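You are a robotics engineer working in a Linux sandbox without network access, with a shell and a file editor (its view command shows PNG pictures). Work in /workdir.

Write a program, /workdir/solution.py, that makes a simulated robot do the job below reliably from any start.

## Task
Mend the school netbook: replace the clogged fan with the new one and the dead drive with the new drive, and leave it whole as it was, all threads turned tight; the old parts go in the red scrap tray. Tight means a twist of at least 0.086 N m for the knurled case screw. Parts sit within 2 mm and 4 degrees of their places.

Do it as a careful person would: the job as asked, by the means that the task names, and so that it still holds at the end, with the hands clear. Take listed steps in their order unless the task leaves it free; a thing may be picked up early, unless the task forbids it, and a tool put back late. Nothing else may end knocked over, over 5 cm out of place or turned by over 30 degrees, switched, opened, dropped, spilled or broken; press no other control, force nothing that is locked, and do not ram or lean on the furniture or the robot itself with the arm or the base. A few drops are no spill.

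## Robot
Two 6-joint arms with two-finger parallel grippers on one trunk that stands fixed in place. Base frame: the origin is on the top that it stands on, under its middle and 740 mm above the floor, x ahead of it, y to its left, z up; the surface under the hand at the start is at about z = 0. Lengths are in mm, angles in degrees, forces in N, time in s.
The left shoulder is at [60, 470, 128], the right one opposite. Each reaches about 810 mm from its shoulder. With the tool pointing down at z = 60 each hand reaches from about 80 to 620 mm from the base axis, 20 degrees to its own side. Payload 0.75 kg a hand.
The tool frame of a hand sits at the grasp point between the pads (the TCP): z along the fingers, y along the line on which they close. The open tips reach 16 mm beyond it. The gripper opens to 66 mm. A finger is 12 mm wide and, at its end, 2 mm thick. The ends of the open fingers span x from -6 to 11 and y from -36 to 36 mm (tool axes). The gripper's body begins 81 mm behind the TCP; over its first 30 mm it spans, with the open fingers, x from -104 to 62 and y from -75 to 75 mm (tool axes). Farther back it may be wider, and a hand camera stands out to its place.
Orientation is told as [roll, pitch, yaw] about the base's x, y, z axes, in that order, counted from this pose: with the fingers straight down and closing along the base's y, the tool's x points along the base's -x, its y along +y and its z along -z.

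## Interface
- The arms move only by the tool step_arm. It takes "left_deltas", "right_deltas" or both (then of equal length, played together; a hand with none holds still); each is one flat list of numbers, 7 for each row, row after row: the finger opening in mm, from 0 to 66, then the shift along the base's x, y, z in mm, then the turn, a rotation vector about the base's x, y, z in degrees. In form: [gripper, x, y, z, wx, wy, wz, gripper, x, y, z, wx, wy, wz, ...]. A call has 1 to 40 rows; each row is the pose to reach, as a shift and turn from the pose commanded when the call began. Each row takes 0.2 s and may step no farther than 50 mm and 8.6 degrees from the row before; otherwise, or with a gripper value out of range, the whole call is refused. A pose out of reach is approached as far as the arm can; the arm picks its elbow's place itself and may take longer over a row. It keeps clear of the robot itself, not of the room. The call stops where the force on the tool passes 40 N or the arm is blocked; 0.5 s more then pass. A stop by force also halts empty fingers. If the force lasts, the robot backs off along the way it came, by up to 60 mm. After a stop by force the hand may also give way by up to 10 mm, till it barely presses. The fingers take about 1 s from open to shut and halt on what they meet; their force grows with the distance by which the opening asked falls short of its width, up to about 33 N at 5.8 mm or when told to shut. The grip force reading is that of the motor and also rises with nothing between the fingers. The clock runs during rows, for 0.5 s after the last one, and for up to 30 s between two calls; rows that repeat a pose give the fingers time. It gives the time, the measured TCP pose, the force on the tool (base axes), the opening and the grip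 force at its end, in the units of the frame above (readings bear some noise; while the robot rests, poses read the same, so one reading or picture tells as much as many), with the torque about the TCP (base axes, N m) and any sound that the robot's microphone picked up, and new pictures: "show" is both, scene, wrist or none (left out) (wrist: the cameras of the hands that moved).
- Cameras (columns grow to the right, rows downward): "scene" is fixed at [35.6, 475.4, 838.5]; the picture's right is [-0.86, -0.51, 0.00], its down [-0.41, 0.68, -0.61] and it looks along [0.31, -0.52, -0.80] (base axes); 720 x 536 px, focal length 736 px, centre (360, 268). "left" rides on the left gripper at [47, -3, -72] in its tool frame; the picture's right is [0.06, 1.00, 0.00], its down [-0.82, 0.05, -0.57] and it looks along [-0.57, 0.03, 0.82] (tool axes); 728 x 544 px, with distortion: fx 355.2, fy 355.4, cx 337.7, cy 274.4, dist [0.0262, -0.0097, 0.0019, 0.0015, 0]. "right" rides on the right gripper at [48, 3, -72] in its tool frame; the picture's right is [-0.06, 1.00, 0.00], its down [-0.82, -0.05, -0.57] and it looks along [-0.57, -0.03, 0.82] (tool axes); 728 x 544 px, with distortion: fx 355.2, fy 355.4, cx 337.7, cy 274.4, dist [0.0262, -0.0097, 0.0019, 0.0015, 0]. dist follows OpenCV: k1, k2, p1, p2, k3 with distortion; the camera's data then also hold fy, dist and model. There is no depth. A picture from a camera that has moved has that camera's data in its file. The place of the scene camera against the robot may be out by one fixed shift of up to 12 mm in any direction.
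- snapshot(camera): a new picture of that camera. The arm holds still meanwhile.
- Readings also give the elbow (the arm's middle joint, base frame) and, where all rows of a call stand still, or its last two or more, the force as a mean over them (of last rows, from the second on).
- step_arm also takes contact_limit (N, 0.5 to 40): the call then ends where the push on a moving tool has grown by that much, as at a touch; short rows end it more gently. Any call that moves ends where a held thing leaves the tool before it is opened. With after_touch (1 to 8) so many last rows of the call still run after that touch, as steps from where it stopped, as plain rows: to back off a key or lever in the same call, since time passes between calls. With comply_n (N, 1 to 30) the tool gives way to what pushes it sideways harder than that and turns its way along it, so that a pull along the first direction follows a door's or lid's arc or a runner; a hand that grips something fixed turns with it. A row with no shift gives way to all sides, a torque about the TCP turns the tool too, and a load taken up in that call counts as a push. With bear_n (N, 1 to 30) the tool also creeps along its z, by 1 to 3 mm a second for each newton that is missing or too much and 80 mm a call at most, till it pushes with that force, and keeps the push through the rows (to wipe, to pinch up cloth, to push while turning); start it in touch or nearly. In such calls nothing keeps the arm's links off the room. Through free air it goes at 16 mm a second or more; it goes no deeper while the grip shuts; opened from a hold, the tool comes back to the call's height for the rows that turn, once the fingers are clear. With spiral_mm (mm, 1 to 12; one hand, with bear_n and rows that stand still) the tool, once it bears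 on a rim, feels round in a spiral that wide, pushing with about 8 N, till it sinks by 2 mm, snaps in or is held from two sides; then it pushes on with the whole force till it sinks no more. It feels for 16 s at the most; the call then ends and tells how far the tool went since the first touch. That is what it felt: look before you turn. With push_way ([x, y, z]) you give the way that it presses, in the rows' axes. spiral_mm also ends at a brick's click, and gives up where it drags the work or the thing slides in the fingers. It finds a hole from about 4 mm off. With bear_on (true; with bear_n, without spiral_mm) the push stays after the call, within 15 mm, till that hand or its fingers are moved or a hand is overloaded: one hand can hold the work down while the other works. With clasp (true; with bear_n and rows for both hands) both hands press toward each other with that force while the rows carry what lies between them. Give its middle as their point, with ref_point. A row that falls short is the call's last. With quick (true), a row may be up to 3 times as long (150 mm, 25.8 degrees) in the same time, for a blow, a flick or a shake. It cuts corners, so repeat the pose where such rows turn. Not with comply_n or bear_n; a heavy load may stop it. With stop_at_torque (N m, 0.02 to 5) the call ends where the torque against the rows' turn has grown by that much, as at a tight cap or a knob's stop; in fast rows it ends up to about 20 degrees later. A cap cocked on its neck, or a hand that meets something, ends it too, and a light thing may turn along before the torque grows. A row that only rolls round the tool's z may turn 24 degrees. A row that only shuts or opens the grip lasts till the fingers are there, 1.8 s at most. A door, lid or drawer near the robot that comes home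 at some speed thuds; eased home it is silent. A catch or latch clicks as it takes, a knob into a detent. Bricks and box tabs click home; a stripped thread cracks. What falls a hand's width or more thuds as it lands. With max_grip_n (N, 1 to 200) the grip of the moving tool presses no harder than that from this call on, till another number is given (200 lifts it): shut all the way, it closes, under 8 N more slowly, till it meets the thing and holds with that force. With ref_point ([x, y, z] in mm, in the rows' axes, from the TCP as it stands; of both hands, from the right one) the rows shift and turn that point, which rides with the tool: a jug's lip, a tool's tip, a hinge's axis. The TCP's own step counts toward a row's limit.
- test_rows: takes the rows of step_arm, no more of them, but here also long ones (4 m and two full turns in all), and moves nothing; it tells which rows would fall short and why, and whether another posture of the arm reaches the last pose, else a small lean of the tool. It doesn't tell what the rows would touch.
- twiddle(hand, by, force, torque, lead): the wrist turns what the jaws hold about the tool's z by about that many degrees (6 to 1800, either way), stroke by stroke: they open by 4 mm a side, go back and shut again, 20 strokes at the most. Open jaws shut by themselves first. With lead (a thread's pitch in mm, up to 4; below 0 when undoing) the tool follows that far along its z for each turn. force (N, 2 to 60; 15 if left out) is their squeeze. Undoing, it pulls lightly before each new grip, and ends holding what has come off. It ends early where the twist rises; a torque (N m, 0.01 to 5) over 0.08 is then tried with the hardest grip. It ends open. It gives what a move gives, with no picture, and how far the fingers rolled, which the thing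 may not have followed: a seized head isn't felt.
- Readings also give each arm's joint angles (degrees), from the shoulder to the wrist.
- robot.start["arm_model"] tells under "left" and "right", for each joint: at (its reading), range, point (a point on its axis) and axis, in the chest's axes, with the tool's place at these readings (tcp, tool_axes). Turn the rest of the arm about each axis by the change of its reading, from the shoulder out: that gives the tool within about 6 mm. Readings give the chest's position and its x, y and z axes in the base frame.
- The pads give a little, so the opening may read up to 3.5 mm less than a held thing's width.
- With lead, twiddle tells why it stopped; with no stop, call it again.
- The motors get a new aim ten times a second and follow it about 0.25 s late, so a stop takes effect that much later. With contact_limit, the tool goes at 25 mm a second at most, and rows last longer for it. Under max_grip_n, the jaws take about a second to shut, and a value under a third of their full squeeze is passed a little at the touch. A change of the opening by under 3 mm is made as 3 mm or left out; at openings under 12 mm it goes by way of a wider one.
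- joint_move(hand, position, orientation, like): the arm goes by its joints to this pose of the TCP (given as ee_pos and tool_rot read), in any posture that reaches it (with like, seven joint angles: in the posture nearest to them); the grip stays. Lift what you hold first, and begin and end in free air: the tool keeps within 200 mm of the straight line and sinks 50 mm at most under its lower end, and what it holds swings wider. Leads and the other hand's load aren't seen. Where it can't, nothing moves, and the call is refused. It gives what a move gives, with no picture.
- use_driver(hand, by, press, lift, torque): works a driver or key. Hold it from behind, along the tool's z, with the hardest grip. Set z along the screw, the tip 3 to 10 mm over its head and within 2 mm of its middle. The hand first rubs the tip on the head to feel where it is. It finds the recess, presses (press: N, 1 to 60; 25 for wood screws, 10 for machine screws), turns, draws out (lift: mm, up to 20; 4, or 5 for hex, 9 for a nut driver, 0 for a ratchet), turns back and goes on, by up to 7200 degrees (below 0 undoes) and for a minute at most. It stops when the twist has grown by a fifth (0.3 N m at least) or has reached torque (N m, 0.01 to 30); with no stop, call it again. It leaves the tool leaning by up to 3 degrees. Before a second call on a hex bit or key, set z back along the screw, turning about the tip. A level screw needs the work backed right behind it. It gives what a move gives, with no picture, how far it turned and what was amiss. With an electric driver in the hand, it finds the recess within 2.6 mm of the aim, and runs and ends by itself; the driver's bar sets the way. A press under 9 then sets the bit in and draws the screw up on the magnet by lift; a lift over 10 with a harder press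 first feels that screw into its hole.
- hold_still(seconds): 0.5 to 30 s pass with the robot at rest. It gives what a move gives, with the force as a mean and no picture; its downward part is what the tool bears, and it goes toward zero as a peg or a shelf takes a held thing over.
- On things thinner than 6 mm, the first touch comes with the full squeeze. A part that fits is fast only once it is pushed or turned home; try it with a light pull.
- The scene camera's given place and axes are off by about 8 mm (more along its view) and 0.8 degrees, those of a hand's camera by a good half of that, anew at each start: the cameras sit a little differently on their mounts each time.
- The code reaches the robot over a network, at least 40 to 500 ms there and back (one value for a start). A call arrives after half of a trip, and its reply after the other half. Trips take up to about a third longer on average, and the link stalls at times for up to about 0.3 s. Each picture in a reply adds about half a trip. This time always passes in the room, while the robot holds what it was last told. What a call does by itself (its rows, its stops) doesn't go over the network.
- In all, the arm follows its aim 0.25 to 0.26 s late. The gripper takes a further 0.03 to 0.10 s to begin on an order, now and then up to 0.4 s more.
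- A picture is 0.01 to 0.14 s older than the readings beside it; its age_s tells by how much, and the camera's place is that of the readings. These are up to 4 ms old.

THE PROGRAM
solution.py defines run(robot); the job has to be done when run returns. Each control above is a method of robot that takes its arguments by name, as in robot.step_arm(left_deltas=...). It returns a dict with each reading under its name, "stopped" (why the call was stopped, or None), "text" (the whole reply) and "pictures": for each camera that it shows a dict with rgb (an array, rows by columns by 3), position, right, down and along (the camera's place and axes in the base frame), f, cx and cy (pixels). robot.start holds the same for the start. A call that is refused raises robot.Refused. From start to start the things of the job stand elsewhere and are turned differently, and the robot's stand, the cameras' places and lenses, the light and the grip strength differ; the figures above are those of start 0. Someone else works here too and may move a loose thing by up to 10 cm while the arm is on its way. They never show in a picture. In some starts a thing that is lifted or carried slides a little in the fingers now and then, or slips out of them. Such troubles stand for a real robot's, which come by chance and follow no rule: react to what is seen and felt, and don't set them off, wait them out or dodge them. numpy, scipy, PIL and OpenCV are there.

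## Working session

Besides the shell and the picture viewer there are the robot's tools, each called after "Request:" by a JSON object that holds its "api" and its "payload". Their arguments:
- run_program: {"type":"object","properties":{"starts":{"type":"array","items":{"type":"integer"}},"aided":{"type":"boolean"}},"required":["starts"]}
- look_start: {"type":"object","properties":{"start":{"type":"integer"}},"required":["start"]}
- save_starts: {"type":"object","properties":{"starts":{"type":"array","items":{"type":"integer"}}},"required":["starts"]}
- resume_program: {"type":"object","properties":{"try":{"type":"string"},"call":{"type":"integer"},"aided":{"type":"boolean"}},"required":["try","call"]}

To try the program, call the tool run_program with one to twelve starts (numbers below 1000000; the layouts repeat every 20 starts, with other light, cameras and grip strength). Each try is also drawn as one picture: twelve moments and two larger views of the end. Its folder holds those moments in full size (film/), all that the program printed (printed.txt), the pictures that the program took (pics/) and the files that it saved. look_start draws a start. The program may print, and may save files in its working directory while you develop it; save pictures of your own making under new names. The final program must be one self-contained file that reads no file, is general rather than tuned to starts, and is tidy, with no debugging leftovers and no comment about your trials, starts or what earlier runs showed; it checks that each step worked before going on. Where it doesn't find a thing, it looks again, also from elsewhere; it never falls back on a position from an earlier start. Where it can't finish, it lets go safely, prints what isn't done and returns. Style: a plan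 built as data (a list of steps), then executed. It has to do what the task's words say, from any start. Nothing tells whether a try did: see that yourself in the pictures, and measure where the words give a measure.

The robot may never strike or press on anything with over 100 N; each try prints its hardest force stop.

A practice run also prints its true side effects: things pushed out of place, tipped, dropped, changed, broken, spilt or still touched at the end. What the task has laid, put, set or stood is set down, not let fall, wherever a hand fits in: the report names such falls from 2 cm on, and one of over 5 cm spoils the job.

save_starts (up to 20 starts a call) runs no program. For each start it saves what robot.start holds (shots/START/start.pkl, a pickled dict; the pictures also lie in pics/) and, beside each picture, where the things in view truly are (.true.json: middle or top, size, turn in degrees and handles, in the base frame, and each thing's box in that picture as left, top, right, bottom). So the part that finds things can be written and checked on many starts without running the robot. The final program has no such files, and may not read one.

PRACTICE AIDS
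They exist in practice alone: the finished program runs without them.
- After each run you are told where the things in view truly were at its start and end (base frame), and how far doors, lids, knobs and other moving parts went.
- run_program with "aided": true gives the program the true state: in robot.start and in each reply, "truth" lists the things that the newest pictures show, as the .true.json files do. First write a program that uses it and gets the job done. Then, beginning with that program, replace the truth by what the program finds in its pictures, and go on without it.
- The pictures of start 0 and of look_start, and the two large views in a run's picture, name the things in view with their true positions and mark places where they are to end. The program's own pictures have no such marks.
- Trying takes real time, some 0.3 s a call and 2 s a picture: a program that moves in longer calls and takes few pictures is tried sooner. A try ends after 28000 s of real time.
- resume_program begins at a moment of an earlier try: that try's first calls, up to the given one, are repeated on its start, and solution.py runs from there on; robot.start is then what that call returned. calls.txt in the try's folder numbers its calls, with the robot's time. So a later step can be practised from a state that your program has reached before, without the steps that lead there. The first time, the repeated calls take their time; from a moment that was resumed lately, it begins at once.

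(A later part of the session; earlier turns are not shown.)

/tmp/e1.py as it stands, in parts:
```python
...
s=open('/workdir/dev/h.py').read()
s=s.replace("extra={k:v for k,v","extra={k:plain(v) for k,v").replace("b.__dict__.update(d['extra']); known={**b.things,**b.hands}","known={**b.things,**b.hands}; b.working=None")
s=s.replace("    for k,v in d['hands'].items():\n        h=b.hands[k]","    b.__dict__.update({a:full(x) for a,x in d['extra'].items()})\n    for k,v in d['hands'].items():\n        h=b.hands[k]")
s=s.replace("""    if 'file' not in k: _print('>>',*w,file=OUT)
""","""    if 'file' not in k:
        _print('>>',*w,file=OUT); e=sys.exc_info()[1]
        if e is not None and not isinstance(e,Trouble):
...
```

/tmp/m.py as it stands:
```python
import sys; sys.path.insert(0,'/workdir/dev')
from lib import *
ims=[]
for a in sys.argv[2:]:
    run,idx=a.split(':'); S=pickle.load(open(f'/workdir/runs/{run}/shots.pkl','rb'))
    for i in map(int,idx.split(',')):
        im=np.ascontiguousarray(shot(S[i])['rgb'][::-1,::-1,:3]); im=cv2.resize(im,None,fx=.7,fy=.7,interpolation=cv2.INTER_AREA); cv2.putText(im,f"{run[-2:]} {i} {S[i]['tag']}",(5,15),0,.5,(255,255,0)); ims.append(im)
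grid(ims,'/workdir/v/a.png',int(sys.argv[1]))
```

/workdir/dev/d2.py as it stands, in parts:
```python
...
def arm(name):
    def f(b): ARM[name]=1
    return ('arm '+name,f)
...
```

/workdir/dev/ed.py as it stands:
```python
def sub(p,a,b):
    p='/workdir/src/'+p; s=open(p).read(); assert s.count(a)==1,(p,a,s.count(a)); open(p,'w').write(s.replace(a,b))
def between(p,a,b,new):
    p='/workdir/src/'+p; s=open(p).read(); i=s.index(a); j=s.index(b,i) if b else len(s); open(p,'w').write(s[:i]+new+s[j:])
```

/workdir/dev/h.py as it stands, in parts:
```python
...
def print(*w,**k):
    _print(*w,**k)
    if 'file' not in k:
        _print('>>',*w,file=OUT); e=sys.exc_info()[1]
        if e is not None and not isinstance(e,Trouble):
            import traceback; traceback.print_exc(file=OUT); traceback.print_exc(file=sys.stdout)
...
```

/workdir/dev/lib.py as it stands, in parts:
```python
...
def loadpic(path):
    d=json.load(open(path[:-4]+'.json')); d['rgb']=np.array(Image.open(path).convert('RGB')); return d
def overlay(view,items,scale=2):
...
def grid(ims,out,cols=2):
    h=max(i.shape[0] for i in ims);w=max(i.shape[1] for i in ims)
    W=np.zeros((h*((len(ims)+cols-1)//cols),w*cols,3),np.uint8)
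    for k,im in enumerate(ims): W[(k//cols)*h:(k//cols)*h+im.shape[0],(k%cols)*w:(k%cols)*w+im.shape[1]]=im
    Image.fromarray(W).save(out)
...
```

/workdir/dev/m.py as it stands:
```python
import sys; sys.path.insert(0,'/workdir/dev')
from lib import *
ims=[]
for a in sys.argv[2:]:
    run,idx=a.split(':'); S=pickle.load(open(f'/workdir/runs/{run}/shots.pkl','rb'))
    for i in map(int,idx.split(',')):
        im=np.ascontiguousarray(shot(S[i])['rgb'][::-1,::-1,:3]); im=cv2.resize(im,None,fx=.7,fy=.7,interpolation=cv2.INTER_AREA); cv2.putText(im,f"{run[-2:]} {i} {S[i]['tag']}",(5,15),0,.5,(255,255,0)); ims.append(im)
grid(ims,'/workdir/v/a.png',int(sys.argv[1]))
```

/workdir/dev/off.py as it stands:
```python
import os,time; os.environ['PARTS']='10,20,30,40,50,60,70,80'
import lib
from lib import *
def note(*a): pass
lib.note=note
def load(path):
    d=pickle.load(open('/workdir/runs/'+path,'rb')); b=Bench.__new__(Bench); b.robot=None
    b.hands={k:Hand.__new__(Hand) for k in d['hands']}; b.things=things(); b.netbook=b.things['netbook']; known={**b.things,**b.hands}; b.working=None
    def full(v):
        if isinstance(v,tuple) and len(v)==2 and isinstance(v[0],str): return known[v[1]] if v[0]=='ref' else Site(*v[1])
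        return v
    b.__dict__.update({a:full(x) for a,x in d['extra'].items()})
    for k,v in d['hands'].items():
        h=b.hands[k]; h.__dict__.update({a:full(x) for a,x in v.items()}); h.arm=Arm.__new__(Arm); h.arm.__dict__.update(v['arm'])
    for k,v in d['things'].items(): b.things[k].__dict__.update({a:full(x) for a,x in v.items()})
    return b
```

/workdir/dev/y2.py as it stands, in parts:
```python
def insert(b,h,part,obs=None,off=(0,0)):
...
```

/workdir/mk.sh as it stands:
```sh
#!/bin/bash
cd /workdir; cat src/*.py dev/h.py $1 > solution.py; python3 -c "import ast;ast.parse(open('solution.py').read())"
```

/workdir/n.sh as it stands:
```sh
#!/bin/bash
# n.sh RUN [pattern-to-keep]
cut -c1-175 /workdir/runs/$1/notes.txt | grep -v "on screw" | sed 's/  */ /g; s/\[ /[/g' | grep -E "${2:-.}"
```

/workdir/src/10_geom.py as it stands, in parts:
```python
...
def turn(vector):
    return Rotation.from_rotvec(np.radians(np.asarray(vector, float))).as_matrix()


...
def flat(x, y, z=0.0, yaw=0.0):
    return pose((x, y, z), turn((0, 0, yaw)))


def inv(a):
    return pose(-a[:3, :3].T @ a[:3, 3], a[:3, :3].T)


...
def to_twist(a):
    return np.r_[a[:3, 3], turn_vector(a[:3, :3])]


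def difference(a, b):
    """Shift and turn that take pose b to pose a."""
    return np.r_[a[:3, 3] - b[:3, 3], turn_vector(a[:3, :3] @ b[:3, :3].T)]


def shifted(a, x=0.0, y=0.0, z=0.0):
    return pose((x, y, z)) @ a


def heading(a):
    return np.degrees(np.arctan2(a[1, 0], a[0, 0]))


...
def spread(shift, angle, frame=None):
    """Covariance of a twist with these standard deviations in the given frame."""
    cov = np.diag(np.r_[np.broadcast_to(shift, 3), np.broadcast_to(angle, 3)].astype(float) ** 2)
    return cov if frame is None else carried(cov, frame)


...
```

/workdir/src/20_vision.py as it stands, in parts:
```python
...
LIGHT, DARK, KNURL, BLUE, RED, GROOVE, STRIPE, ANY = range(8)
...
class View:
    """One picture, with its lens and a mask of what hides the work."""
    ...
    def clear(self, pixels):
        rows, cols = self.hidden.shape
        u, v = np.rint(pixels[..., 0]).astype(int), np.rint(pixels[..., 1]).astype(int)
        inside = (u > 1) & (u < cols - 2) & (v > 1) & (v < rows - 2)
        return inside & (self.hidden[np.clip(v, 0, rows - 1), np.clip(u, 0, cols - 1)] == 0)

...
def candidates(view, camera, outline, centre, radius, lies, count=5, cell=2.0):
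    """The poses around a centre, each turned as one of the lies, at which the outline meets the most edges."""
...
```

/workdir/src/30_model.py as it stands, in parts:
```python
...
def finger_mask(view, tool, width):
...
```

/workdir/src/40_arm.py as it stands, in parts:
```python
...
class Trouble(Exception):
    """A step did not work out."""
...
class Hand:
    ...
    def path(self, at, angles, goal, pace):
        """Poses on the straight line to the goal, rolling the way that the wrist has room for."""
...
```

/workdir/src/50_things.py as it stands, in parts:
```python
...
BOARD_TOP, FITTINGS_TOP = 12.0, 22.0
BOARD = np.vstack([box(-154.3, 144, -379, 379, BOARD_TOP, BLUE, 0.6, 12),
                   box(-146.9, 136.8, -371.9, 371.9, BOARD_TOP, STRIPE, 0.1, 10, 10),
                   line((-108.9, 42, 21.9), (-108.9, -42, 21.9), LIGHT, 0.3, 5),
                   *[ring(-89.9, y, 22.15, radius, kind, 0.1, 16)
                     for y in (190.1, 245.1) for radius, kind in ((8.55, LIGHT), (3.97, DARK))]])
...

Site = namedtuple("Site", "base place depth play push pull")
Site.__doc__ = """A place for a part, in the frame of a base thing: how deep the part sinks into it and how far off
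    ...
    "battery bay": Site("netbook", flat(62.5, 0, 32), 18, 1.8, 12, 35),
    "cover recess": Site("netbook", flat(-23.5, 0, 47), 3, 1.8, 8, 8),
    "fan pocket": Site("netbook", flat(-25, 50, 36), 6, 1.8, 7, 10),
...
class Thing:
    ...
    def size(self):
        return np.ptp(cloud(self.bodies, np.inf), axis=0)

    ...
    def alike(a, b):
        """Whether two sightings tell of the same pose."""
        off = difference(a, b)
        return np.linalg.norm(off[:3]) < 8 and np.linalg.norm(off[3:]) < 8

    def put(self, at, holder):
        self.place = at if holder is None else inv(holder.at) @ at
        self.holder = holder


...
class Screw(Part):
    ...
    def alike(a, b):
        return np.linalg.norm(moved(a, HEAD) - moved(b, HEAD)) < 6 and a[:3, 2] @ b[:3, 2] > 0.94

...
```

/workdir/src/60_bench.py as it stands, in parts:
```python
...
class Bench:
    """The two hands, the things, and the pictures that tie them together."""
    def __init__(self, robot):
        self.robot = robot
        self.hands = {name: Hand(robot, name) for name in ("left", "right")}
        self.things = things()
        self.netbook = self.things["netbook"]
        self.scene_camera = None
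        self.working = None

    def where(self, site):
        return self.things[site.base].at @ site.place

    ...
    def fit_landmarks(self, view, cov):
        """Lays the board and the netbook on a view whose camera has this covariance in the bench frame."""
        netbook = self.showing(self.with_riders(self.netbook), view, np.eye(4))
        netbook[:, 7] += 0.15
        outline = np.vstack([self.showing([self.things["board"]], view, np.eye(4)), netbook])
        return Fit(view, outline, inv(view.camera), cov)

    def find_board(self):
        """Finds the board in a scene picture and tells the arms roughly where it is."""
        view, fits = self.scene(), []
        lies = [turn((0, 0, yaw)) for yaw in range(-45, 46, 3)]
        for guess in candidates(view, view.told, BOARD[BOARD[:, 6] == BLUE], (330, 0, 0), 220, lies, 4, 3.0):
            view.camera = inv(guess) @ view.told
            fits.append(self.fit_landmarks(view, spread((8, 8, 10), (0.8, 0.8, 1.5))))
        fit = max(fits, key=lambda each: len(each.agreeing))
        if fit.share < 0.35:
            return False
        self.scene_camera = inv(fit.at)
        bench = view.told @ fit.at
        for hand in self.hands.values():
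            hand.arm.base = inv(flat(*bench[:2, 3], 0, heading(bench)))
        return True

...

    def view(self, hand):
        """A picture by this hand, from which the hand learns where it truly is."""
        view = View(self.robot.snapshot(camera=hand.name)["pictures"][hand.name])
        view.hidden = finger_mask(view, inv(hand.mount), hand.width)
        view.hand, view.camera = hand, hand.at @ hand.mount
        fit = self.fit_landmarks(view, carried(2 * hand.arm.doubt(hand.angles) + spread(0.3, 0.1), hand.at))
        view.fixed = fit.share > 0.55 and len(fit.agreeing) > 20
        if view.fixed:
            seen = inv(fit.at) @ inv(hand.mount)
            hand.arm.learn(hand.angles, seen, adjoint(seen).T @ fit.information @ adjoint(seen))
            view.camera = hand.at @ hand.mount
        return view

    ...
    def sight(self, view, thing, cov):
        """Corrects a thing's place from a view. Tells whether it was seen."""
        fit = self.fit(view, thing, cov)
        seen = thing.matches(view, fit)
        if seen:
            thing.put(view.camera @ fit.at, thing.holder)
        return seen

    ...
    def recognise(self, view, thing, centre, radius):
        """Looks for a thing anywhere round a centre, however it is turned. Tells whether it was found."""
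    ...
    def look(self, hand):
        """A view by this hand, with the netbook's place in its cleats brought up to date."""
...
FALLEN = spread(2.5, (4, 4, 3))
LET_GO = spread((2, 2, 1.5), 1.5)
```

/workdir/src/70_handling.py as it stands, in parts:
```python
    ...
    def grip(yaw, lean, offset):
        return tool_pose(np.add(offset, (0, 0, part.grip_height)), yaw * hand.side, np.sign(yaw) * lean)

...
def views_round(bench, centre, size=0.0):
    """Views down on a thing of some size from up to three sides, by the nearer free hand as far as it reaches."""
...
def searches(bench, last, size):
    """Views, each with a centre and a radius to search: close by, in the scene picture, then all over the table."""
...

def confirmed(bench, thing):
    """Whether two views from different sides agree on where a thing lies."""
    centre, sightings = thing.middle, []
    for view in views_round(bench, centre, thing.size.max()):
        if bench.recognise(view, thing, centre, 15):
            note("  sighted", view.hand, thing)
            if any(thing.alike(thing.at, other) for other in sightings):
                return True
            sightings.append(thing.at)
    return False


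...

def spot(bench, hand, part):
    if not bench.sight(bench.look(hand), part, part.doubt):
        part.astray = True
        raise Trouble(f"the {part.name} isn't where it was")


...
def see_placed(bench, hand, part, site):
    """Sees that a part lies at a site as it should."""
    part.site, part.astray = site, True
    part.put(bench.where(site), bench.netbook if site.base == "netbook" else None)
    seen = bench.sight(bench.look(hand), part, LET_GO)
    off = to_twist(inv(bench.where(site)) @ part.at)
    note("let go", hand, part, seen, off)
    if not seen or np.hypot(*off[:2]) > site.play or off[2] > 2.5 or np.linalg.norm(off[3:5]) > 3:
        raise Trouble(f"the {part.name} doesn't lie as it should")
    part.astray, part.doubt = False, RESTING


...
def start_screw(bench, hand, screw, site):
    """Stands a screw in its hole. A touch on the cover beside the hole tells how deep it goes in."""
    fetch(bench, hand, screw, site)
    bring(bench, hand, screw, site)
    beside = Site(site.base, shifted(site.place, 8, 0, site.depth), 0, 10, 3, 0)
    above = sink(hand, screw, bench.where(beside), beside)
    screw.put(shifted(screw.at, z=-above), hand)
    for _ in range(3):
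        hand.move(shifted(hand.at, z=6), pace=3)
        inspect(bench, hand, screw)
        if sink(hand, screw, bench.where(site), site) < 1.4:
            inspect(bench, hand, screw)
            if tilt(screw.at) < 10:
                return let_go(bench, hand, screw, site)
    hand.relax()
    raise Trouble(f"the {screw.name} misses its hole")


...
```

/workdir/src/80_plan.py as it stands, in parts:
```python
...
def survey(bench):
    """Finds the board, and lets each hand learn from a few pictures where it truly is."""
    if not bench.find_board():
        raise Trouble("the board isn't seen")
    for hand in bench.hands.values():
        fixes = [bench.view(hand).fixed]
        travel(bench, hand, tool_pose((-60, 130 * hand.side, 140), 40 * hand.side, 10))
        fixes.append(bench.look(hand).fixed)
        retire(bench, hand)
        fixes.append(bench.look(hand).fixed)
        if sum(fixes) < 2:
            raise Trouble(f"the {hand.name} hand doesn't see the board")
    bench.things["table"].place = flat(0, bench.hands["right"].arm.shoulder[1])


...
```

```bash
cd /workdir && python3 - <<'E'
import sys; sys.path.insert(0,'dev')
from ed import *
between('50_things.py','    "cover recess": Site','}\nTHREAD','''    "cover recess": Site("netbook", flat(-23.5, 0, 47), 3, 1.8, 8, 12),
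    "fan pocket": Site("netbook", flat(-25, 50, 36), 6, 1.8, 7, 16),
    "drive pocket": Site("netbook", flat(-25, -34.85, 36), 6, 1.8, 7, 16),
    "left hole": Site("netbook", flat(-68, 103, 46.8), 3.2, 2, 4, 10),
    "right hole": Site("netbook", flat(-68, -103, 46.8), 3.2, 2, 4, 10),
    "near holder": Site("board", flat(-89.9, 190.1, 14.8), 7.3, 2.5, 4, 14),
    "far holder": Site("board", flat(-89.9, 245.1, 14.8), 7.3, 2.5, 4, 14),
    "fan pedestal": Site("board", flat(65, -200, 20)),
    "drive pedestal": Site("board", flat(65, -301.7, 20)),
    "tray's left half": Site("tray", flat(0, 42, 4)),
    "tray's right half": Site("tray", flat(0, -30, 4)),
    "board's free corner": Site("board", flat(-68, -265, BOARD_TOP)),
    "middle of the table": Site("table", flat(-205, 535, 0)),
    "table": Site("table", flat(-228, 300, 0, 20)),
''')
sub('50_things.py','"base place depth play push pull")','"base place depth play push pull", defaults=(0, 10, 3, 18))')
sub('70_handling.py','shifted(site.place, 8, 0, site.depth), 0, 10, 3, 0)','shifted(site.place, 8, 0, site.depth))')
between('70_handling.py','def confirmed(','def spot(','''def confirmed(bench, thing, first):
    """Whether two views from different sides agree on where a thing lies, which the first view has shown."""
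    centre, sightings = thing.middle, [(first.camera, thing.at)]
    for view in views_round(bench, centre, thing.size.max()):
        if bench.recognise(view, thing, centre, 15):
            note("  sighted", view.hand, thing)
            for camera, at in sightings:
                if thing.alike(thing.at, at) and np.linalg.norm(difference(view.camera, camera)[3:]) > 40:
                    return True
            sightings.append((view.camera, thing.at))
    return False


def find(bench, thing):
    """Searches for a thing that isn't where it should be. Its leads are the finds that have not led to a grip."""
    lost_at, thing.astray = thing.at, True
    for view, centre, radius in searches(bench, thing.middle, thing.size.max()):
        if bench.recognise(view, thing, centre, radius):
            note("found", view.hand, thing)
            if confirmed(bench, thing, view):
                thing.astray, thing.doubt = False, FALLEN
                thing.leads.append(thing.at)
                return
            thing.put(lost_at, None)
    thing.leads.clear()
    raise Trouble(f"the {thing.name} isn't found")


''')
sub('70_handling.py','''    part.site, part.astray = site, True
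    part.put(bench.where(site), bench.netbook if site.base == "netbook" else None)
    seen = bench.sight(bench.look(hand), part, LET_GO)
    off = to_twist(inv(bench.where(site)) @ part.at)
    note("let go", hand, part, seen, off)
    if not seen or np.hypot(*off[:2]) > site.play or off[2] > 2.5 or np.linalg.norm(off[3:5]) > 3:
''','''    left_at, part.site, part.astray = part.at, site, True
    part.put(bench.where(site), bench.netbook if site.base == "netbook" else None)
    if not bench.sight(bench.look(hand), part, LET_GO):
        part.put(left_at, None)
        raise Trouble(f"the {part.name} isn't seen at its site")
    off = to_twist(inv(bench.where(site)) @ part.at)
    note("let go", hand, part, off)
    if np.hypot(*off[:2]) > site.play or off[2] > 2.5 or np.linalg.norm(off[3:5]) > 3:
''')
between('60_bench.py','    def find_board(','    def view(self, hand)','''    def picture(self, camera):
        return View(self.robot.snapshot(camera=camera)["pictures"][camera])

    def find_board(self, camera):
        """Finds the board with one of the cameras and tells the arms roughly where it is."""
        view, fits = self.picture(camera), []
        view.hand = self.hands.get(camera)
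        if view.hand:
            view.hidden = finger_mask(view, inv(view.hand.mount), view.hand.width)
        slant = 3.0 if view.hand else 0.8
        lies = [turn((0, 0, yaw)) for yaw in range(-45, 46, 3)]
        for guess in candidates(view, view.told, BOARD[BOARD[:, 6] == BLUE], (330, 0, 0), 220, lies, 4, 3.0):
            view.camera = inv(guess) @ view.told
            fits.append(self.fit_landmarks(view, spread((8, 8, 10), (slant, slant, 1.5))))
        fit = max(fits, key=lambda each: len(each.agreeing))
        note("board", None, None, camera, round(fit.share, 2), len(fit.agreeing))
        if fit.share < 0.35:
            return False
        bench = view.told @ fit.at
        for hand in self.hands.values():
            hand.arm.base = inv(flat(*bench[:2, 3], 0, heading(bench)))
        self.scene_base = inv(bench) if view.hand is None else view.hand.arm.base
        return True

    def scene(self):
        view = self.picture("scene")
        view.hand, view.camera = None, self.scene_base @ view.told
        return view

''')
sub('60_bench.py','self.scene_camera = None','self.scene_base = None')
sub('60_bench.py','view = View(self.robot.snapshot(camera=hand.name)["pictures"][hand.name])','view = self.picture(hand.name)')
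sub('80_plan.py','if not bench.find_board():','if not any(map(bench.find_board, ("scene", "left", "right"))):')
E
cat > dev/t25.py <<'E'
from off import *
import lib
def note(tag,*a): print('   ',a[2:],end='')
lib.note=note
class R:
    def __init__(s,k): s.start=pickle.load(open(f'/workdir/shots/{k}/start.pkl','rb'))
    def snapshot(s,camera): return s.start
for k in range(0,20):
    r=R(k); print(k,end='')
    for cam in ('scene','left','right'):
        b=Bench(r); ok=b.find_board(cam); print(to_twist(inv(b.hands['left'].arm.base))[[0,1,5]].round(0),end='')
    print()
E
python3 dev/t25.py
```

```text
0    ('scene', 0.66, 628)[329.  15.  -1.]    ('left', 0.99, 326)[331. -13.  -0.]    ('right', 0.99, 300)[340.   9.   2.]
1    ('scene', 0.85, 833)[304.  -1.  -1.]    ('left', 0.97, 252)[288.  22.  -2.]    ('right', 0.99, 265)[272.  -2.   1.]
2    ('scene', 0.81, 799)[346. -49.   1.]    ('left', 0.99, 303)[348. -70.   0.]    ('right', 0.99, 486)[366. -41.  -1.]
3    ('scene', 0.87, 857)[363. -50.  -1.]    ('left', 0.95, 235)[340. -64.   0.]    ('right', 0.97, 214)[341. -49.  -5.]
4    ('scene', 0.84, 834)[347. -45.   1.]    ('left', 0.99, 326)[345. -41.  -2.]    ('right', 0.99, 239)[339. -50.   0.]
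5    ('scene', 0.63, 638)[355. -38.  -0.]    ('left', 0.62, 304)[350.  -7.  -3.]    ('right', 0.99, 395)[353. -29.  -1.]
6    ('scene', 0.77, 738)[352. -52.   0.]    ('left', 1.0, 314)[342. -36.  -2.]    ('right', 0.98, 535)[363. -53.   3.]
7    ('scene', 0.78, 774)[351. -50.  -0.]    ('left', 0.99, 324)[353. -50.   0.]    ('right', 0.97, 505)[331. -61.   1.]
8    ('scene', 0.78, 766)[335.  -7.  -0.]    ('left', 0.96, 622)[329.   6.   0.]    ('right', 0.94, 255)[339.  19.  -3.]
9    ('scene', 0.86, 844)[341. -46.  -1.]    ('left', 1.0, 340)[341. -35.  -1.]    ('right', 0.98, 151)[327. -17.   3.]
10    ('scene', 0.86, 845)[341. -48.  -1.]    ('left', 0.99, 336)[360. -27.   4.]    ('right', 0.98, 275)[324. -44.   4.]
11    ('scene', 0.82, 793)[352. -72.  -1.]    ('left', 1.0, 302)[340. -57.   2.]    ('right', 0.99, 409)[334. -48.   2.]
12    ('scene', 0.84, 830)[342. -44.   0.]    ('left', 0.99, 318)[354. -43.   0.]    ('right', 0.98, 448)[349. -53.   0.]
13    ('scene', 0.86, 822)[346. -56.  -0.]    ('left', 1.0, 395)[367. -51.   4.]    ('right', 0.99, 521)[350. -38.   1.]
14    ('scene', 0.83, 827)[350. -48.   0.]    ('left', 0.99, 389)[364. -41.   3.]    ('right', 0.99, 448)[354. -32.   6.]
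15    ('scene', 0.92, 904)[342. -43.  -1.]    ('left', 0.99, 284)[344. -51.  -1.]    ('right', 0.95, 146)[363. -23.  -3.]
16    ('scene', 0.9, 891)[347. -41.   0.]    ('left', 0.99, 356)[348. -42.  -1.]    ('right', 0.98, 364)[352. -45.  -1.]
17    ('scene', 0.8, 788)[351. -64.   0.]    ('left', 0.99, 356)[363. -26.   5.]    ('right', 0.99, 538)[342. -36.   2.]
18    ('scene', 0.81, 800)[341. -44.  -1.]    ('left', 0.99, 343)[342. -32.  -0.]    ('right', 0.99, 274)[341. -52.   3.]
19    ('scene', 0.81, 797)[355. -57.  -1.]    ('left', 0.97, 320)[361. -63.   3.]    ('right', 0.98, 356)[337. -48.  -5.]
```

```bash
cd /workdir && ./mk.sh dev/none.py && mkdir -p keep/src036 && cp src/*.py keep/src036/
```

```text
(no output)
```

Request:
{"api": "run_program", "payload": {"starts": [31,32,33,34,35,36,37,38,39,40,41,48], "aided": true}}

```text
start 31: the program ran to its end; ended at 1244 s after 821 calls; force stops 0; side effects: none; picture: runs/036_start31/film.png
truly, at the start (base frame, mm): new fan middle [410.0, -245.0, 25.0], turned -90.0 degrees; new drive middle [410.0, -350.0, 24.0], turned -90.0 degrees; service cover middle [321.0, -45.0, 54.0], turned -90.0 degrees; knurled case screw middle [277.0, 58.0, 52.0], turned -90.0 degrees; knurled case screw middle [277.0, -148.0, 52.0], turned -90.0 degrees; long-life battery middle [407.0, -45.0, 47.0], turned -90.0 degrees; clogged fan middle [320.0, 5.0, 41.0], turned -90.0 degrees; scrap tray top [390.0, 215.0, 16.0], turned -90.0 degrees; school netbook middle [345.0, -45.0, 33.0], turned -90.0 degrees; blue work board middle [340.0, -45.0, 11.0], turned -90.0 degrees; red scrap tray middle [390.0, 215.0, 23.0], turned -90.0 degrees; netbook leaflet middle [611.0, -88.0, 133.0], turned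 -89.0 degrees
truly, at the end (base frame, mm): new fan middle [321.0, 6.0, 41.0], turned -90.0 degrees; service cover middle [322.0, -44.0, 54.0], turned -90.0 degrees; knurled case screw middle [277.0, 59.0, 52.0], turned -61.0 degrees; knurled case screw middle [277.0, -147.0, 52.0], turned -62.0 degrees; long-life battery middle [408.0, -44.0, 47.0], turned -90.0 degrees; clogged fan middle [390.0, 258.0, 21.0], turned -90.0 degrees; dead drive middle [391.0, 183.0, 20.0], turned -90.0 degrees; scrap tray top [390.0, 215.0, 16.0], turned -90.0 degrees; red scrap tray middle [390.0, 215.0, 23.0], turned -90.0 degrees; school netbook middle [345.0, -44.0, 33.0], turned -90.0 degrees; blue work board middle [340.0, -45.0, 11.0], turned -90.0 degrees; netbook leaflet middle [611.0, -88.0, 133.0], turned -89.0 degrees
The netbook is mended.

start 32: the program ran to its end; ended at 86 s after 65 calls; force stops 0; side effects: none; picture: runs/036_start32/film.png
truly, at the start (base frame, mm): new fan middle [410.0, -245.0, 25.0], turned -90.0 degrees; new drive middle [410.0, -350.0, 24.0], turned -90.0 degrees; service cover middle [322.0, -45.0, 54.0], turned -90.0 degrees; knurled case screw middle [277.0, 58.0, 52.0], turned -90.0 degrees; knurled case screw middle [277.0, -148.0, 52.0], turned -90.0 degrees; long-life battery middle [407.0, -45.0, 47.0], turned -90.0 degrees; clogged fan middle [320.0, 5.0, 41.0], turned -90.0 degrees; scrap tray top [390.0, 215.0, 16.0], turned -90.0 degrees; school netbook middle [345.0, -45.0, 33.0], turned -90.0 degrees; red scrap tray middle [390.0, 215.0, 23.0], turned -90.0 degrees; blue work board middle [340.0, -45.0, 11.0], turned -90.0 degrees; netbook leaflet middle [613.0, -42.0, 133.0], turned -91.0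 degrees
truly, at the end (base frame, mm): new fan middle [410.0, -245.0, 25.0], turned -90.0 degrees; new drive middle [410.0, -350.0, 24.0], turned -90.0 degrees; service cover middle [322.0, -45.0, 54.0], turned -90.0 degrees; knurled case screw middle [277.0, -148.0, 52.0], turned -90.0 degrees; long-life battery middle [407.0, -45.0, 47.0], turned -90.0 degrees; scrap tray top [390.0, 215.0, 16.0], turned -90.0 degrees; red scrap tray middle [390.0, 215.0, 23.0], turned -90.0 degrees; school netbook middle [345.0, -45.0, 33.0], turned -90.0 degrees; blue work board middle [340.0, -45.0, 11.0], turned -90.0 degrees; netbook leaflet middle [613.0, -42.0, 133.0], turned -91.0 degrees
find the work: the left hand doesn't see the board
find the work: the left hand doesn't see the board
find the work: the right hand doesn't see the board
find the work: the right hand doesn't see the board
find the work: the left hand doesn't see the board
find the work: the left hand doesn't see the board
find the work: the left hand doesn't see the board
find the work: the right hand doesn't see the board
Not done: find the work; take the battery out; undo the right screw; undo the left screw; stand the left screw in a holder; stand the right screw in a holder; lay the cover aside; scrap the clogged fan; fit the new fan; scrap the dead drive; fit the new drive; put the cover on; start the right screw; start the left screw; tighten the left screw; tighten the right screw; put the battery in; check the work; take the hands away

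start 33: the program ran to its end; ended at 1465 s after 811 calls; force stops 0; side effects: none; picture: runs/036_start33/film.png
truly, at the start (base frame, mm): new fan middle [410.0, -245.0, 25.0], turned -90.0 degrees; new drive middle [410.0, -350.0, 24.0], turned -90.0 degrees; service cover middle [322.0, -45.0, 54.0], turned -90.0 degrees; knurled case screw middle [277.0, 58.0, 52.0], turned -90.0 degrees; knurled case screw middle [277.0, -148.0, 52.0], turned -90.0 degrees; long-life battery middle [407.0, -45.0, 47.0], turned -90.0 degrees; clogged fan middle [320.0, 5.0, 41.0], turned -90.0 degrees; scrap tray top [390.0, 215.0, 16.0], turned -90.0 degrees; school netbook middle [345.0, -45.0, 33.0], turned -90.0 degrees; red scrap tray middle [390.0, 215.0, 23.0], turned -90.0 degrees; blue work board middle [340.0, -45.0, 11.0], turned -90.0 degrees; netbook leaflet middle [607.0, -38.0, 133.0], turned -89.0 degrees
truly, at the end (base frame, mm): new fan middle [320.0, 6.0, 41.0], turned -90.0 degrees; service cover middle [321.0, -45.0, 54.0], turned -90.0 degrees; knurled case screw middle [276.0, 59.0, 52.0], turned -96.0 degrees; knurled case screw middle [276.0, -147.0, 52.0], turned -77.0 degrees; long-life battery middle [407.0, -44.0, 47.0], turned -90.0 degrees; clogged fan middle [390.0, 257.0, 21.0], turned -90.0 degrees; dead drive middle [390.0, 183.0, 20.0], turned -90.0 degrees; scrap tray top [391.0, 215.0, 16.0], turned -90.0 degrees; red scrap tray middle [391.0, 215.0, 23.0], turned -90.0 degrees; school netbook middle [344.0, -44.0, 33.0], turned -90.0 degrees; blue work board middle [340.0, -45.0, 11.0], turned -90.0 degrees; netbook leaflet middle [607.0, -38.0, 133.0], turned -89.0 degrees
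The netbook is mended.

start 34: the program ran to its end; ended at 1235 s after 823 calls; force stops 0; side effects: none; picture: runs/036_start34/film.png
truly, at the start (base frame, mm): new fan middle [410.0, -245.0, 25.0], turned -90.0 degrees; new drive middle [410.0, -350.0, 24.0], turned -90.0 degrees; service cover middle [321.0, -45.0, 54.0], turned -90.0 degrees; knurled case screw middle [277.0, 58.0, 52.0], turned -90.0 degrees; knurled case screw middle [277.0, -148.0, 52.0], turned -90.0 degrees; long-life battery middle [407.0, -45.0, 47.0], turned -90.0 degrees; clogged fan middle [320.0, 5.0, 41.0], turned -90.0 degrees; scrap tray top [390.0, 215.0, 16.0], turned -90.0 degrees; school netbook middle [345.0, -45.0, 33.0], turned -90.0 degrees; blue work board middle [340.0, -45.0, 11.0], turned -90.0 degrees; red scrap tray middle [390.0, 215.0, 23.0], turned -90.0 degrees; netbook leaflet middle [613.0, -33.0, 133.0], turned -90.0 degrees
truly, at the end (base frame, mm): new fan middle [320.0, 6.0, 41.0], turned -90.0 degrees; service cover middle [322.0, -44.0, 54.0], turned -90.0 degrees; knurled case screw middle [278.0, 59.0, 52.0], turned -74.0 degrees; knurled case screw middle [277.0, -147.0, 52.0], turned -60.0 degrees; long-life battery middle [408.0, -45.0, 47.0], turned -90.0 degrees; clogged fan middle [390.0, 257.0, 21.0], turned -90.0 degrees; dead drive middle [390.0, 181.0, 20.0], turned -90.0 degrees; scrap tray top [390.0, 215.0, 16.0], turned -90.0 degrees; red scrap tray middle [390.0, 215.0, 23.0], turned -90.0 degrees; school netbook middle [345.0, -44.0, 33.0], turned -90.0 degrees; blue work board middle [340.0, -45.0, 11.0], turned -90.0 degrees; netbook leaflet middle [613.0, -33.0, 133.0], turned -90.0 degrees
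The netbook is mended.

start 35: the program ran to its end; ended at 1288 s after 852 calls; force stops 0; side effects: none; picture: runs/036_start35/film.png
truly, at the start (base frame, mm): new fan middle [410.0, -245.0, 25.0], turned -90.0 degrees; new drive middle [410.0, -350.0, 24.0], turned -90.0 degrees; service cover middle [321.0, -45.0, 54.0], turned -90.0 degrees; knurled case screw middle [277.0, 58.0, 52.0], turned -90.0 degrees; knurled case screw middle [277.0, -148.0, 52.0], turned -90.0 degrees; long-life battery middle [407.0, -45.0, 47.0], turned -90.0 degrees; clogged fan middle [320.0, 5.0, 41.0], turned -90.0 degrees; scrap tray top [390.0, 215.0, 16.0], turned -90.0 degrees; school netbook middle [345.0, -45.0, 33.0], turned -90.0 degrees; blue work board middle [340.0, -45.0, 11.0], turned -90.0 degrees; red scrap tray middle [390.0, 215.0, 23.0], turned -90.0 degrees; netbook leaflet middle [605.0, -45.0, 133.0], turned -90.0 degrees
truly, at the end (base frame, mm): service cover middle [321.0, -44.0, 54.0], turned -90.0 degrees; knurled case screw middle [276.0, 58.0, 52.0], turned -62.0 degrees; knurled case screw middle [277.0, -148.0, 52.0], turned -59.0 degrees; long-life battery middle [407.0, -45.0, 47.0], turned -90.0 degrees; clogged fan middle [390.0, 257.0, 21.0], turned -90.0 degrees; dead drive middle [391.0, 181.0, 20.0], turned -90.0 degrees; scrap tray top [391.0, 215.0, 16.0], turned -90.0 degrees; red scrap tray middle [391.0, 215.0, 23.0], turned -90.0 degrees; school netbook middle [345.0, -45.0, 33.0], turned -90.0 degrees; blue work board middle [340.0, -45.0, 11.0], turned -90.0 degrees; netbook leaflet middle [605.0, -45.0, 133.0], turned -90.0 degrees
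The netbook is mended.

start 36: the program ran to its end; ended at 1387 s after 823 calls; force stops 0; side effects: none; picture: runs/036_start36/film.png
truly, at the start (base frame, mm): new fan middle [410.0, -245.0, 25.0], turned -90.0 degrees; new drive middle [410.0, -350.0, 24.0], turned -90.0 degrees; service cover middle [321.0, -45.0, 54.0], turned -90.0 degrees; knurled case screw middle [277.0, 58.0, 52.0], turned -90.0 degrees; knurled case screw middle [277.0, -148.0, 52.0], turned -90.0 degrees; long-life battery middle [407.0, -45.0, 47.0], turned -90.0 degrees; clogged fan middle [320.0, 5.0, 41.0], turned -90.0 degrees; scrap tray top [390.0, 215.0, 16.0], turned -90.0 degrees; school netbook middle [345.0, -45.0, 33.0], turned -90.0 degrees; blue work board middle [340.0, -45.0, 11.0], turned -90.0 degrees; red scrap tray middle [390.0, 215.0, 23.0], turned -90.0 degrees; netbook leaflet middle [605.0, -45.0, 133.0], turned -90.0 degrees
truly, at the end (base frame, mm): new fan middle [321.0, 5.0, 41.0], turned -90.0 degrees; service cover middle [321.0, -45.0, 54.0], turned -90.0 degrees; knurled case screw middle [278.0, 58.0, 52.0], turned -129.0 degrees; knurled case screw middle [276.0, -148.0, 52.0], turned -71.0 degrees; long-life battery middle [407.0, -46.0, 47.0], turned -90.0 degrees; clogged fan middle [390.0, 257.0, 21.0], turned -90.0 degrees; dead drive middle [390.0, 182.0, 20.0], turned -90.0 degrees; scrap tray top [391.0, 215.0, 16.0], turned -90.0 degrees; red scrap tray middle [391.0, 215.0, 23.0], turned -90.0 degrees; school netbook middle [345.0, -45.0, 33.0], turned -90.0 degrees; blue work board middle [340.0, -45.0, 11.0], turned -90.0 degrees; netbook leaflet middle [605.0, -45.0, 133.0], turned -90.0 degrees
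The netbook is mended.

start 37: the program ran to its end; ended at 1299 s after 818 calls; force stops 0; side effects: none; picture: runs/036_start37/film.png
truly, at the start (base frame, mm): new fan middle [410.0, -245.0, 25.0], turned -90.0 degrees; new drive middle [410.0, -350.0, 24.0], turned -90.0 degrees; service cover middle [322.0, -45.0, 54.0], turned -90.0 degrees; knurled case screw middle [277.0, 58.0, 52.0], turned -90.0 degrees; knurled case screw middle [277.0, -148.0, 52.0], turned -90.0 degrees; long-life battery middle [407.0, -45.0, 47.0], turned -90.0 degrees; clogged fan middle [320.0, 5.0, 41.0], turned -90.0 degrees; scrap tray top [390.0, 215.0, 16.0], turned -90.0 degrees; school netbook middle [345.0, -45.0, 33.0], turned -90.0 degrees; blue work board middle [340.0, -45.0, 11.0], turned -90.0 degrees; red scrap tray middle [390.0, 215.0, 23.0], turned -90.0 degrees; netbook leaflet middle [605.0, -45.0, 133.0], turned -90.0 degrees
truly, at the end (base frame, mm): service cover middle [321.0, -44.0, 54.0], turned -90.0 degrees; knurled case screw middle [277.0, 59.0, 52.0], turned -119.0 degrees; knurled case screw middle [276.0, -147.0, 52.0], turned -59.0 degrees; long-life battery middle [407.0, -44.0, 47.0], turned -90.0 degrees; clogged fan middle [391.0, 258.0, 21.0], turned -90.0 degrees; dead drive middle [390.0, 182.0, 20.0], turned -90.0 degrees; scrap tray top [390.0, 215.0, 16.0], turned -90.0 degrees; red scrap tray middle [390.0, 215.0, 23.0], turned -90.0 degrees; school netbook middle [344.0, -44.0, 33.0], turned -90.0 degrees; blue work board middle [340.0, -45.0, 11.0], turned -90.0 degrees; netbook leaflet middle [605.0, -45.0, 133.0], turned -90.0 degrees
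The netbook is mended.

start 38: the program ran to its end; ended at 1296 s after 874 calls; force stops 0; side effects: none; picture: runs/036_start38/film.png
truly, at the start (base frame, mm): new fan middle [410.0, -245.0, 25.0], turned -90.0 degrees; new drive middle [410.0, -350.0, 24.0], turned -90.0 degrees; service cover middle [321.0, -45.0, 54.0], turned -90.0 degrees; knurled case screw middle [277.0, 58.0, 52.0], turned -90.0 degrees; knurled case screw middle [277.0, -148.0, 52.0], turned -90.0 degrees; long-life battery middle [407.0, -45.0, 47.0], turned -90.0 degrees; clogged fan middle [320.0, 5.0, 41.0], turned -90.0 degrees; scrap tray top [390.0, 215.0, 16.0], turned -90.0 degrees; school netbook middle [345.0, -45.0, 33.0], turned -90.0 degrees; red scrap tray middle [390.0, 215.0, 23.0], turned -90.0 degrees; blue work board middle [340.0, -45.0, 11.0], turned -90.0 degrees; netbook leaflet middle [605.0, -45.0, 133.0], turned -90.0 degrees
truly, at the end (base frame, mm): new fan middle [320.0, 6.0, 41.0], turned -90.0 degrees; service cover middle [321.0, -45.0, 54.0], turned -90.0 degrees; knurled case screw middle [277.0, 58.0, 52.0], turned -59.0 degrees; knurled case screw middle [276.0, -148.0, 52.0], turned -80.0 degrees; long-life battery middle [407.0, -45.0, 47.0], turned -90.0 degrees; clogged fan middle [389.0, 257.0, 21.0], turned -91.0 degrees; dead drive middle [389.0, 182.0, 20.0], turned -91.0 degrees; scrap tray top [388.0, 214.0, 16.0], turned -91.0 degrees; red scrap tray middle [388.0, 214.0, 23.0], turned -91.0 degrees; school netbook middle [345.0, -45.0, 33.0], turned -90.0 degrees; blue work board middle [340.0, -45.0, 11.0], turned -90.0 degrees; netbook leaflet middle [605.0, -45.0, 133.0], turned -90.0 degrees
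undo the left screw: the fingers don't get round the left screw
The netbook is mended.

start 39: the program ran to its end; ended at 2035 s after 998 calls; force stops 0; side effects: none; picture: runs/036_start39/film.png
truly, at the start (base frame, mm): new fan middle [410.0, -245.0, 25.0], turned -90.0 degrees; new drive middle [410.0, -350.0, 24.0], turned -90.0 degrees; service cover middle [321.0, -45.0, 54.0], turned -90.0 degrees; knurled case screw middle [277.0, 58.0, 52.0], turned -90.0 degrees; knurled case screw middle [277.0, -148.0, 52.0], turned -90.0 degrees; long-life battery middle [407.0, -45.0, 47.0], turned -90.0 degrees; clogged fan middle [320.0, 5.0, 41.0], turned -90.0 degrees; scrap tray top [390.0, 215.0, 16.0], turned -90.0 degrees; red scrap tray middle [390.0, 215.0, 23.0], turned -90.0 degrees; school netbook middle [345.0, -45.0, 33.0], turned -90.0 degrees; blue work board middle [340.0, -45.0, 11.0], turned -90.0 degrees; netbook leaflet middle [605.0, -45.0, 133.0], turned -90.0 degrees
truly, at the end (base frame, mm): new fan middle [320.0, 6.0, 41.0], turned -90.0 degrees; service cover middle [321.0, -45.0, 54.0], turned -90.0 degrees; knurled case screw middle [173.0, 111.0, 10.0], turned -127.0 degrees; knurled case screw middle [276.0, -147.0, 56.0], turned -15.0 degrees; long-life battery middle [116.0, -171.0, 15.0], turned -70.0 degrees; clogged fan middle [391.0, 257.0, 21.0], turned -90.0 degrees; dead drive middle [391.0, 183.0, 20.0], turned -90.0 degrees; scrap tray top [390.0, 215.0, 16.0], turned -90.0 degrees; red scrap tray middle [390.0, 215.0, 23.0], turned -90.0 degrees; school netbook middle [345.0, -44.0, 33.0], turned -90.0 degrees; blue work board middle [340.0, -45.0, 11.0], turned -90.0 degrees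; netbook leaflet middle [605.0, -45.0, 133.0], turned -90.0 degrees
undo the left screw: the left screw isn't seen
start the left screw: the left screw isn't seen at its site
start the left screw: the left screw isn't where it was
start the left screw: the left screw isn't where it was
start the left screw: the left screw isn't found
start the left screw: the left screw isn't where it was
start the left screw: the left screw isn't where it was
start the left screw: the left screw isn't found
start the left screw: the left screw isn't where it was
Not done: start the left screw; tighten the left screw; tighten the right screw; put the battery in; check the work; take the hands away

start 40: the program ran to its end; ended at 1545 s after 838 calls; force stops 0; side effects: none; picture: runs/036_start40/film.png
truly, at the start (base frame, mm): new fan middle [410.0, -195.0, 25.0], turned -90.0 degrees; new drive middle [410.0, -300.0, 24.0], turned -90.0 degrees; service cover middle [322.0, 5.0, 54.0], turned -90.0 degrees; knurled case screw middle [277.0, 108.0, 52.0], turned -90.0 degrees; knurled case screw middle [277.0, -98.0, 52.0], turned -90.0 degrees; long-life battery middle [407.0, 5.0, 47.0], turned -90.0 degrees; clogged fan middle [320.0, 55.0, 41.0], turned -90.0 degrees; scrap tray top [390.0, 265.0, 16.0], turned -90.0 degrees; school netbook middle [345.0, 5.0, 33.0], turned -90.0 degrees; red scrap tray middle [390.0, 265.0, 23.0], turned -90.0 degrees; blue work board middle [340.0, 5.0, 11.0], turned -90.0 degrees; netbook leaflet middle [604.0, 41.0, 133.0], turned -90.0 degrees
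truly, at the end (base frame, mm): new fan middle [320.0, 56.0, 41.0], turned -90.0 degrees; service cover middle [322.0, 5.0, 54.0], turned -90.0 degrees; knurled case screw middle [277.0, 108.0, 52.0], turned -53.0 degrees; knurled case screw middle [278.0, -98.0, 52.0], turned -57.0 degrees; long-life battery middle [408.0, 6.0, 47.0], turned -90.0 degrees; clogged fan middle [390.0, 308.0, 21.0], turned -90.0 degrees; dead drive middle [391.0, 233.0, 20.0], turned -90.0 degrees; scrap tray top [390.0, 265.0, 16.0], turned -90.0 degrees; red scrap tray middle [390.0, 265.0, 23.0], turned -90.0 degrees; school netbook middle [345.0, 5.0, 33.0], turned -90.0 degrees; blue work board middle [340.0, 5.0, 11.0], turned -90.0 degrees; netbook leaflet middle [604.0, 41.0, 133.0], turned -90.0 degrees
The netbook is mended.

start 41: the program ran to its end; ended at 1200 s after 822 calls; force stops 0; side effects: none; picture: runs/036_start41/film.png
truly, at the start (base frame, mm): new fan middle [360.0, -195.0, 25.0], turned -90.0 degrees; new drive middle [360.0, -300.0, 24.0], turned -90.0 degrees; service cover middle [272.0, 5.0, 54.0], turned -90.0 degrees; knurled case screw middle [227.0, 108.0, 52.0], turned -90.0 degrees; knurled case screw middle [227.0, -98.0, 52.0], turned -90.0 degrees; long-life battery middle [357.0, 5.0, 47.0], turned -90.0 degrees; clogged fan middle [270.0, 55.0, 41.0], turned -90.0 degrees; scrap tray top [340.0, 265.0, 16.0], turned -90.0 degrees; school netbook middle [295.0, 5.0, 33.0], turned -90.0 degrees; blue work board middle [290.0, 5.0, 11.0], turned -90.0 degrees; red scrap tray middle [340.0, 265.0, 23.0], turned -90.0 degrees; netbook leaflet middle [562.0, -1.0, 133.0], turned -91.0 degrees
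truly, at the end (base frame, mm): new fan middle [270.0, 55.0, 41.0], turned -90.0 degrees; service cover middle [272.0, 6.0, 54.0], turned -90.0 degrees; knurled case screw middle [227.0, 109.0, 52.0], turned -113.0 degrees; knurled case screw middle [227.0, -97.0, 52.0], turned -56.0 degrees; long-life battery middle [357.0, 6.0, 47.0], turned -90.0 degrees; clogged fan middle [340.0, 307.0, 21.0], turned -90.0 degrees; dead drive middle [340.0, 231.0, 20.0], turned -90.0 degrees; scrap tray top [340.0, 265.0, 16.0], turned -90.0 degrees; red scrap tray middle [340.0, 265.0, 23.0], turned -90.0 degrees; school netbook middle [295.0, 6.0, 33.0], turned -90.0 degrees; blue work board middle [290.0, 5.0, 11.0], turned -90.0 degrees; netbook leaflet middle [562.0, -1.0, 133.0], turned -91.0 degrees
The netbook is mended.

start 48: the program ran to its end; ended at 1491 s after 861 calls; force stops 0; side effects: none; picture: runs/036_start48/film.png
truly, at the start (base frame, mm): new fan middle [410.0, -195.0, 25.0], turned -90.0 degrees; new drive middle [410.0, -300.0, 24.0], turned -90.0 degrees; service cover middle [322.0, 5.0, 54.0], turned -90.0 degrees; knurled case screw middle [277.0, 108.0, 52.0], turned -90.0 degrees; knurled case screw middle [277.0, -98.0, 52.0], turned -90.0 degrees; long-life battery middle [407.0, 5.0, 47.0], turned -90.0 degrees; clogged fan middle [320.0, 55.0, 41.0], turned -90.0 degrees; scrap tray top [390.0, 265.0, 16.0], turned -90.0 degrees; school netbook middle [345.0, 5.0, 33.0], turned -90.0 degrees; blue work board middle [340.0, 5.0, 11.0], turned -90.0 degrees; red scrap tray middle [390.0, 265.0, 23.0], turned -90.0 degrees; netbook leaflet middle [605.0, 5.0, 133.0], turned -90.0 degrees
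truly, at the end (base frame, mm): new fan middle [320.0, 56.0, 41.0], turned -90.0 degrees; service cover middle [322.0, 6.0, 54.0], turned -90.0 degrees; knurled case screw middle [277.0, 109.0, 52.0], turned -117.0 degrees; knurled case screw middle [276.0, -97.0, 52.0], turned -108.0 degrees; long-life battery middle [407.0, 5.0, 47.0], turned -90.0 degrees; clogged fan middle [389.0, 307.0, 21.0], turned -90.0 degrees; dead drive middle [391.0, 231.0, 20.0], turned -90.0 degrees; scrap tray top [390.0, 265.0, 16.0], turned -90.0 degrees; red scrap tray middle [390.0, 265.0, 23.0], turned -90.0 degrees; school netbook middle [345.0, 6.0, 33.0], turned -90.0 degrees; blue work board middle [340.0, 5.0, 11.0], turned -90.0 degrees; netbook leaflet middle [605.0, 5.0, 133.0], turned -90.0 degrees
The netbook is mended.
```

```bash
cd /workdir && ./n.sh 036_start32 | head -30; python3 dev/m.py 3 036_start32:0,1,2,3,4,5
```

```text
== 0 find the work call 0 t=0.0
[1] board scene 0.46 416
 no fix #0
 no fix #1
>> find the work: the left hand doesn't see the board
[7] board scene 0.46 414
 no fix #3
 no fix #4
 no fix #5
>> find the work: the left hand doesn't see the board
[13] board scene 0.47 421
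 jump #6 23.5
 jump #7 3.6
 no fix #9
 no fix #10
 jump #11 84.5
>> find the work: the right hand doesn't see the board
[24] board scene 0.46 418
 jump #13 1.7
 no fix #16
 no fix #17
>> find the work: the right hand doesn't see the board
[35] board scene 0.46 415
 no fix #18
 no fix #19
 no fix #20
>> find the work: the left hand doesn't see the board
[41] board scene 0.45 408
 no fix #21
 no fix #22
```

View /workdir/v/a.png

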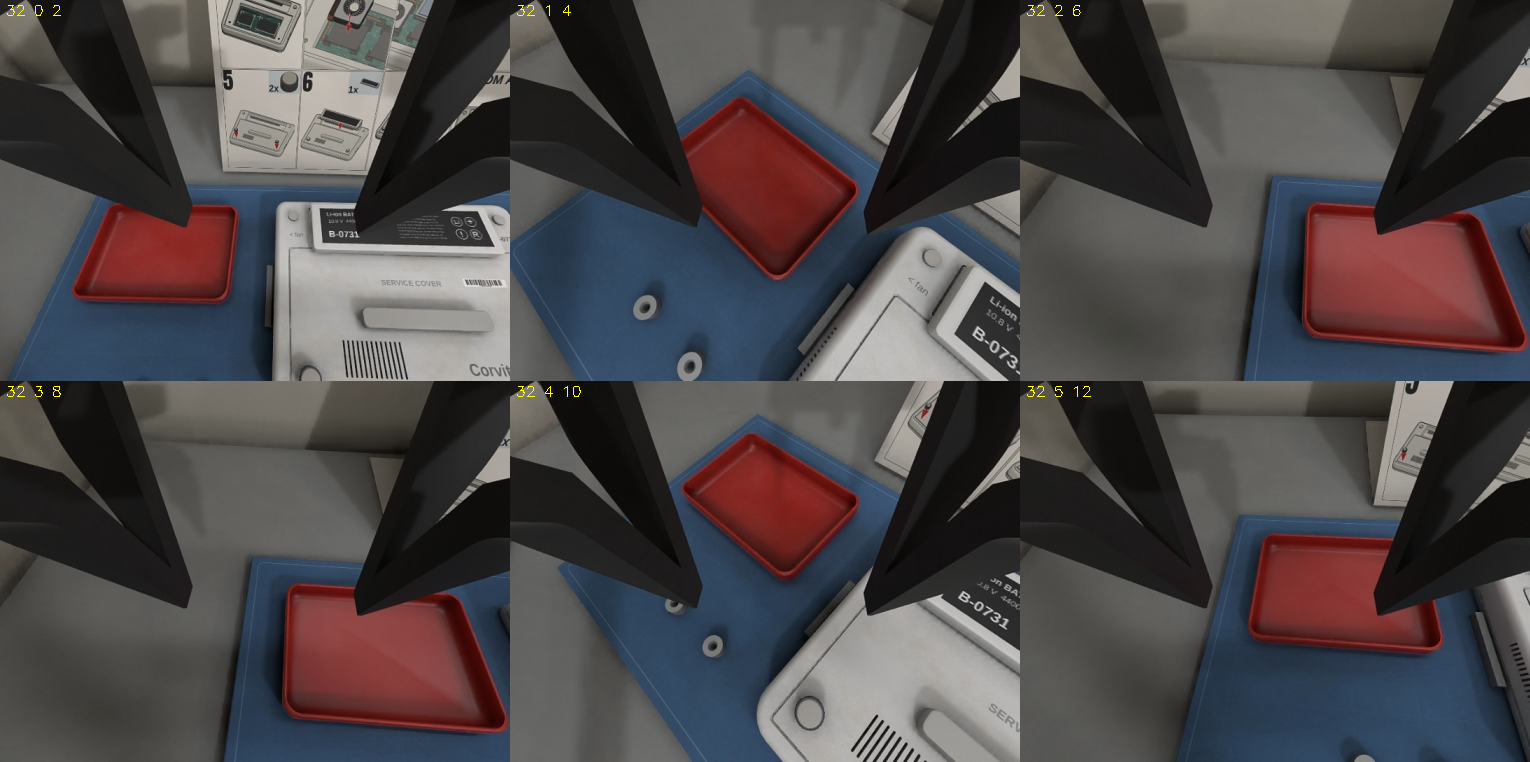

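```bash
cd /workdir && ls runs/036_start32/pics | head -8; cat > dev/t26.py <<'E'
from off import *
import lib
run=sys.argv[1]
p=sorted(glob.glob(f'/workdir/runs/{run}/pics/*scene.png'))[0]
pic=loadpic(p)
b=load('036_start32/cp/0.pkl')
view=View(pic); view.hand=None
lies = [turn((0, 0, yaw)) for yaw in range(-45, 46, 3)]
ims=[]
for guess in candidates(view, view.told, BOARD[BOARD[:, 6] == BLUE], (330, 0, 0), 220, lies, 4, 3.0):
    view.camera = inv(guess) @ view.told
    f=b.fit_landmarks(view, spread((8, 8, 10), (0.8, 0.8, 1.5)))
    print(to_twist(guess),to_twist(view.told@f.at),f.share,len(f.agreeing))
    ims.append(overlay(view,[(BOARD,f.at,None)],1))
grid(ims,'/workdir/v/a.png',2)
E
python3 dev/t26.py 036_start32
```

```text
000_left.json
000_left.png
000_right.json
000_right.png
000_scene.json
000_scene.png
001_scene.json
001_scene.png
[426.  21.   0.   0.   0.   3.] [414.06  15.79  16.2    1.17  -1.84   0.98] 0.46111111111111114 415
[ 432. -108.    0.    0.    0.    3.] [ 434.78 -110.3    -6.54    0.07   -0.68    1.01] 0.20666666666666667 186
[450.  18.   0.   0.   0.   0.] [420.17  22.95  11.84   1.21  -2.12   0.98] 0.4638487208008899 417
[318.  18.   0.   0.   0.   6.] [315.98  20.35   7.65   1.15   1.1    5.28] 0.22246941045606228 200
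```

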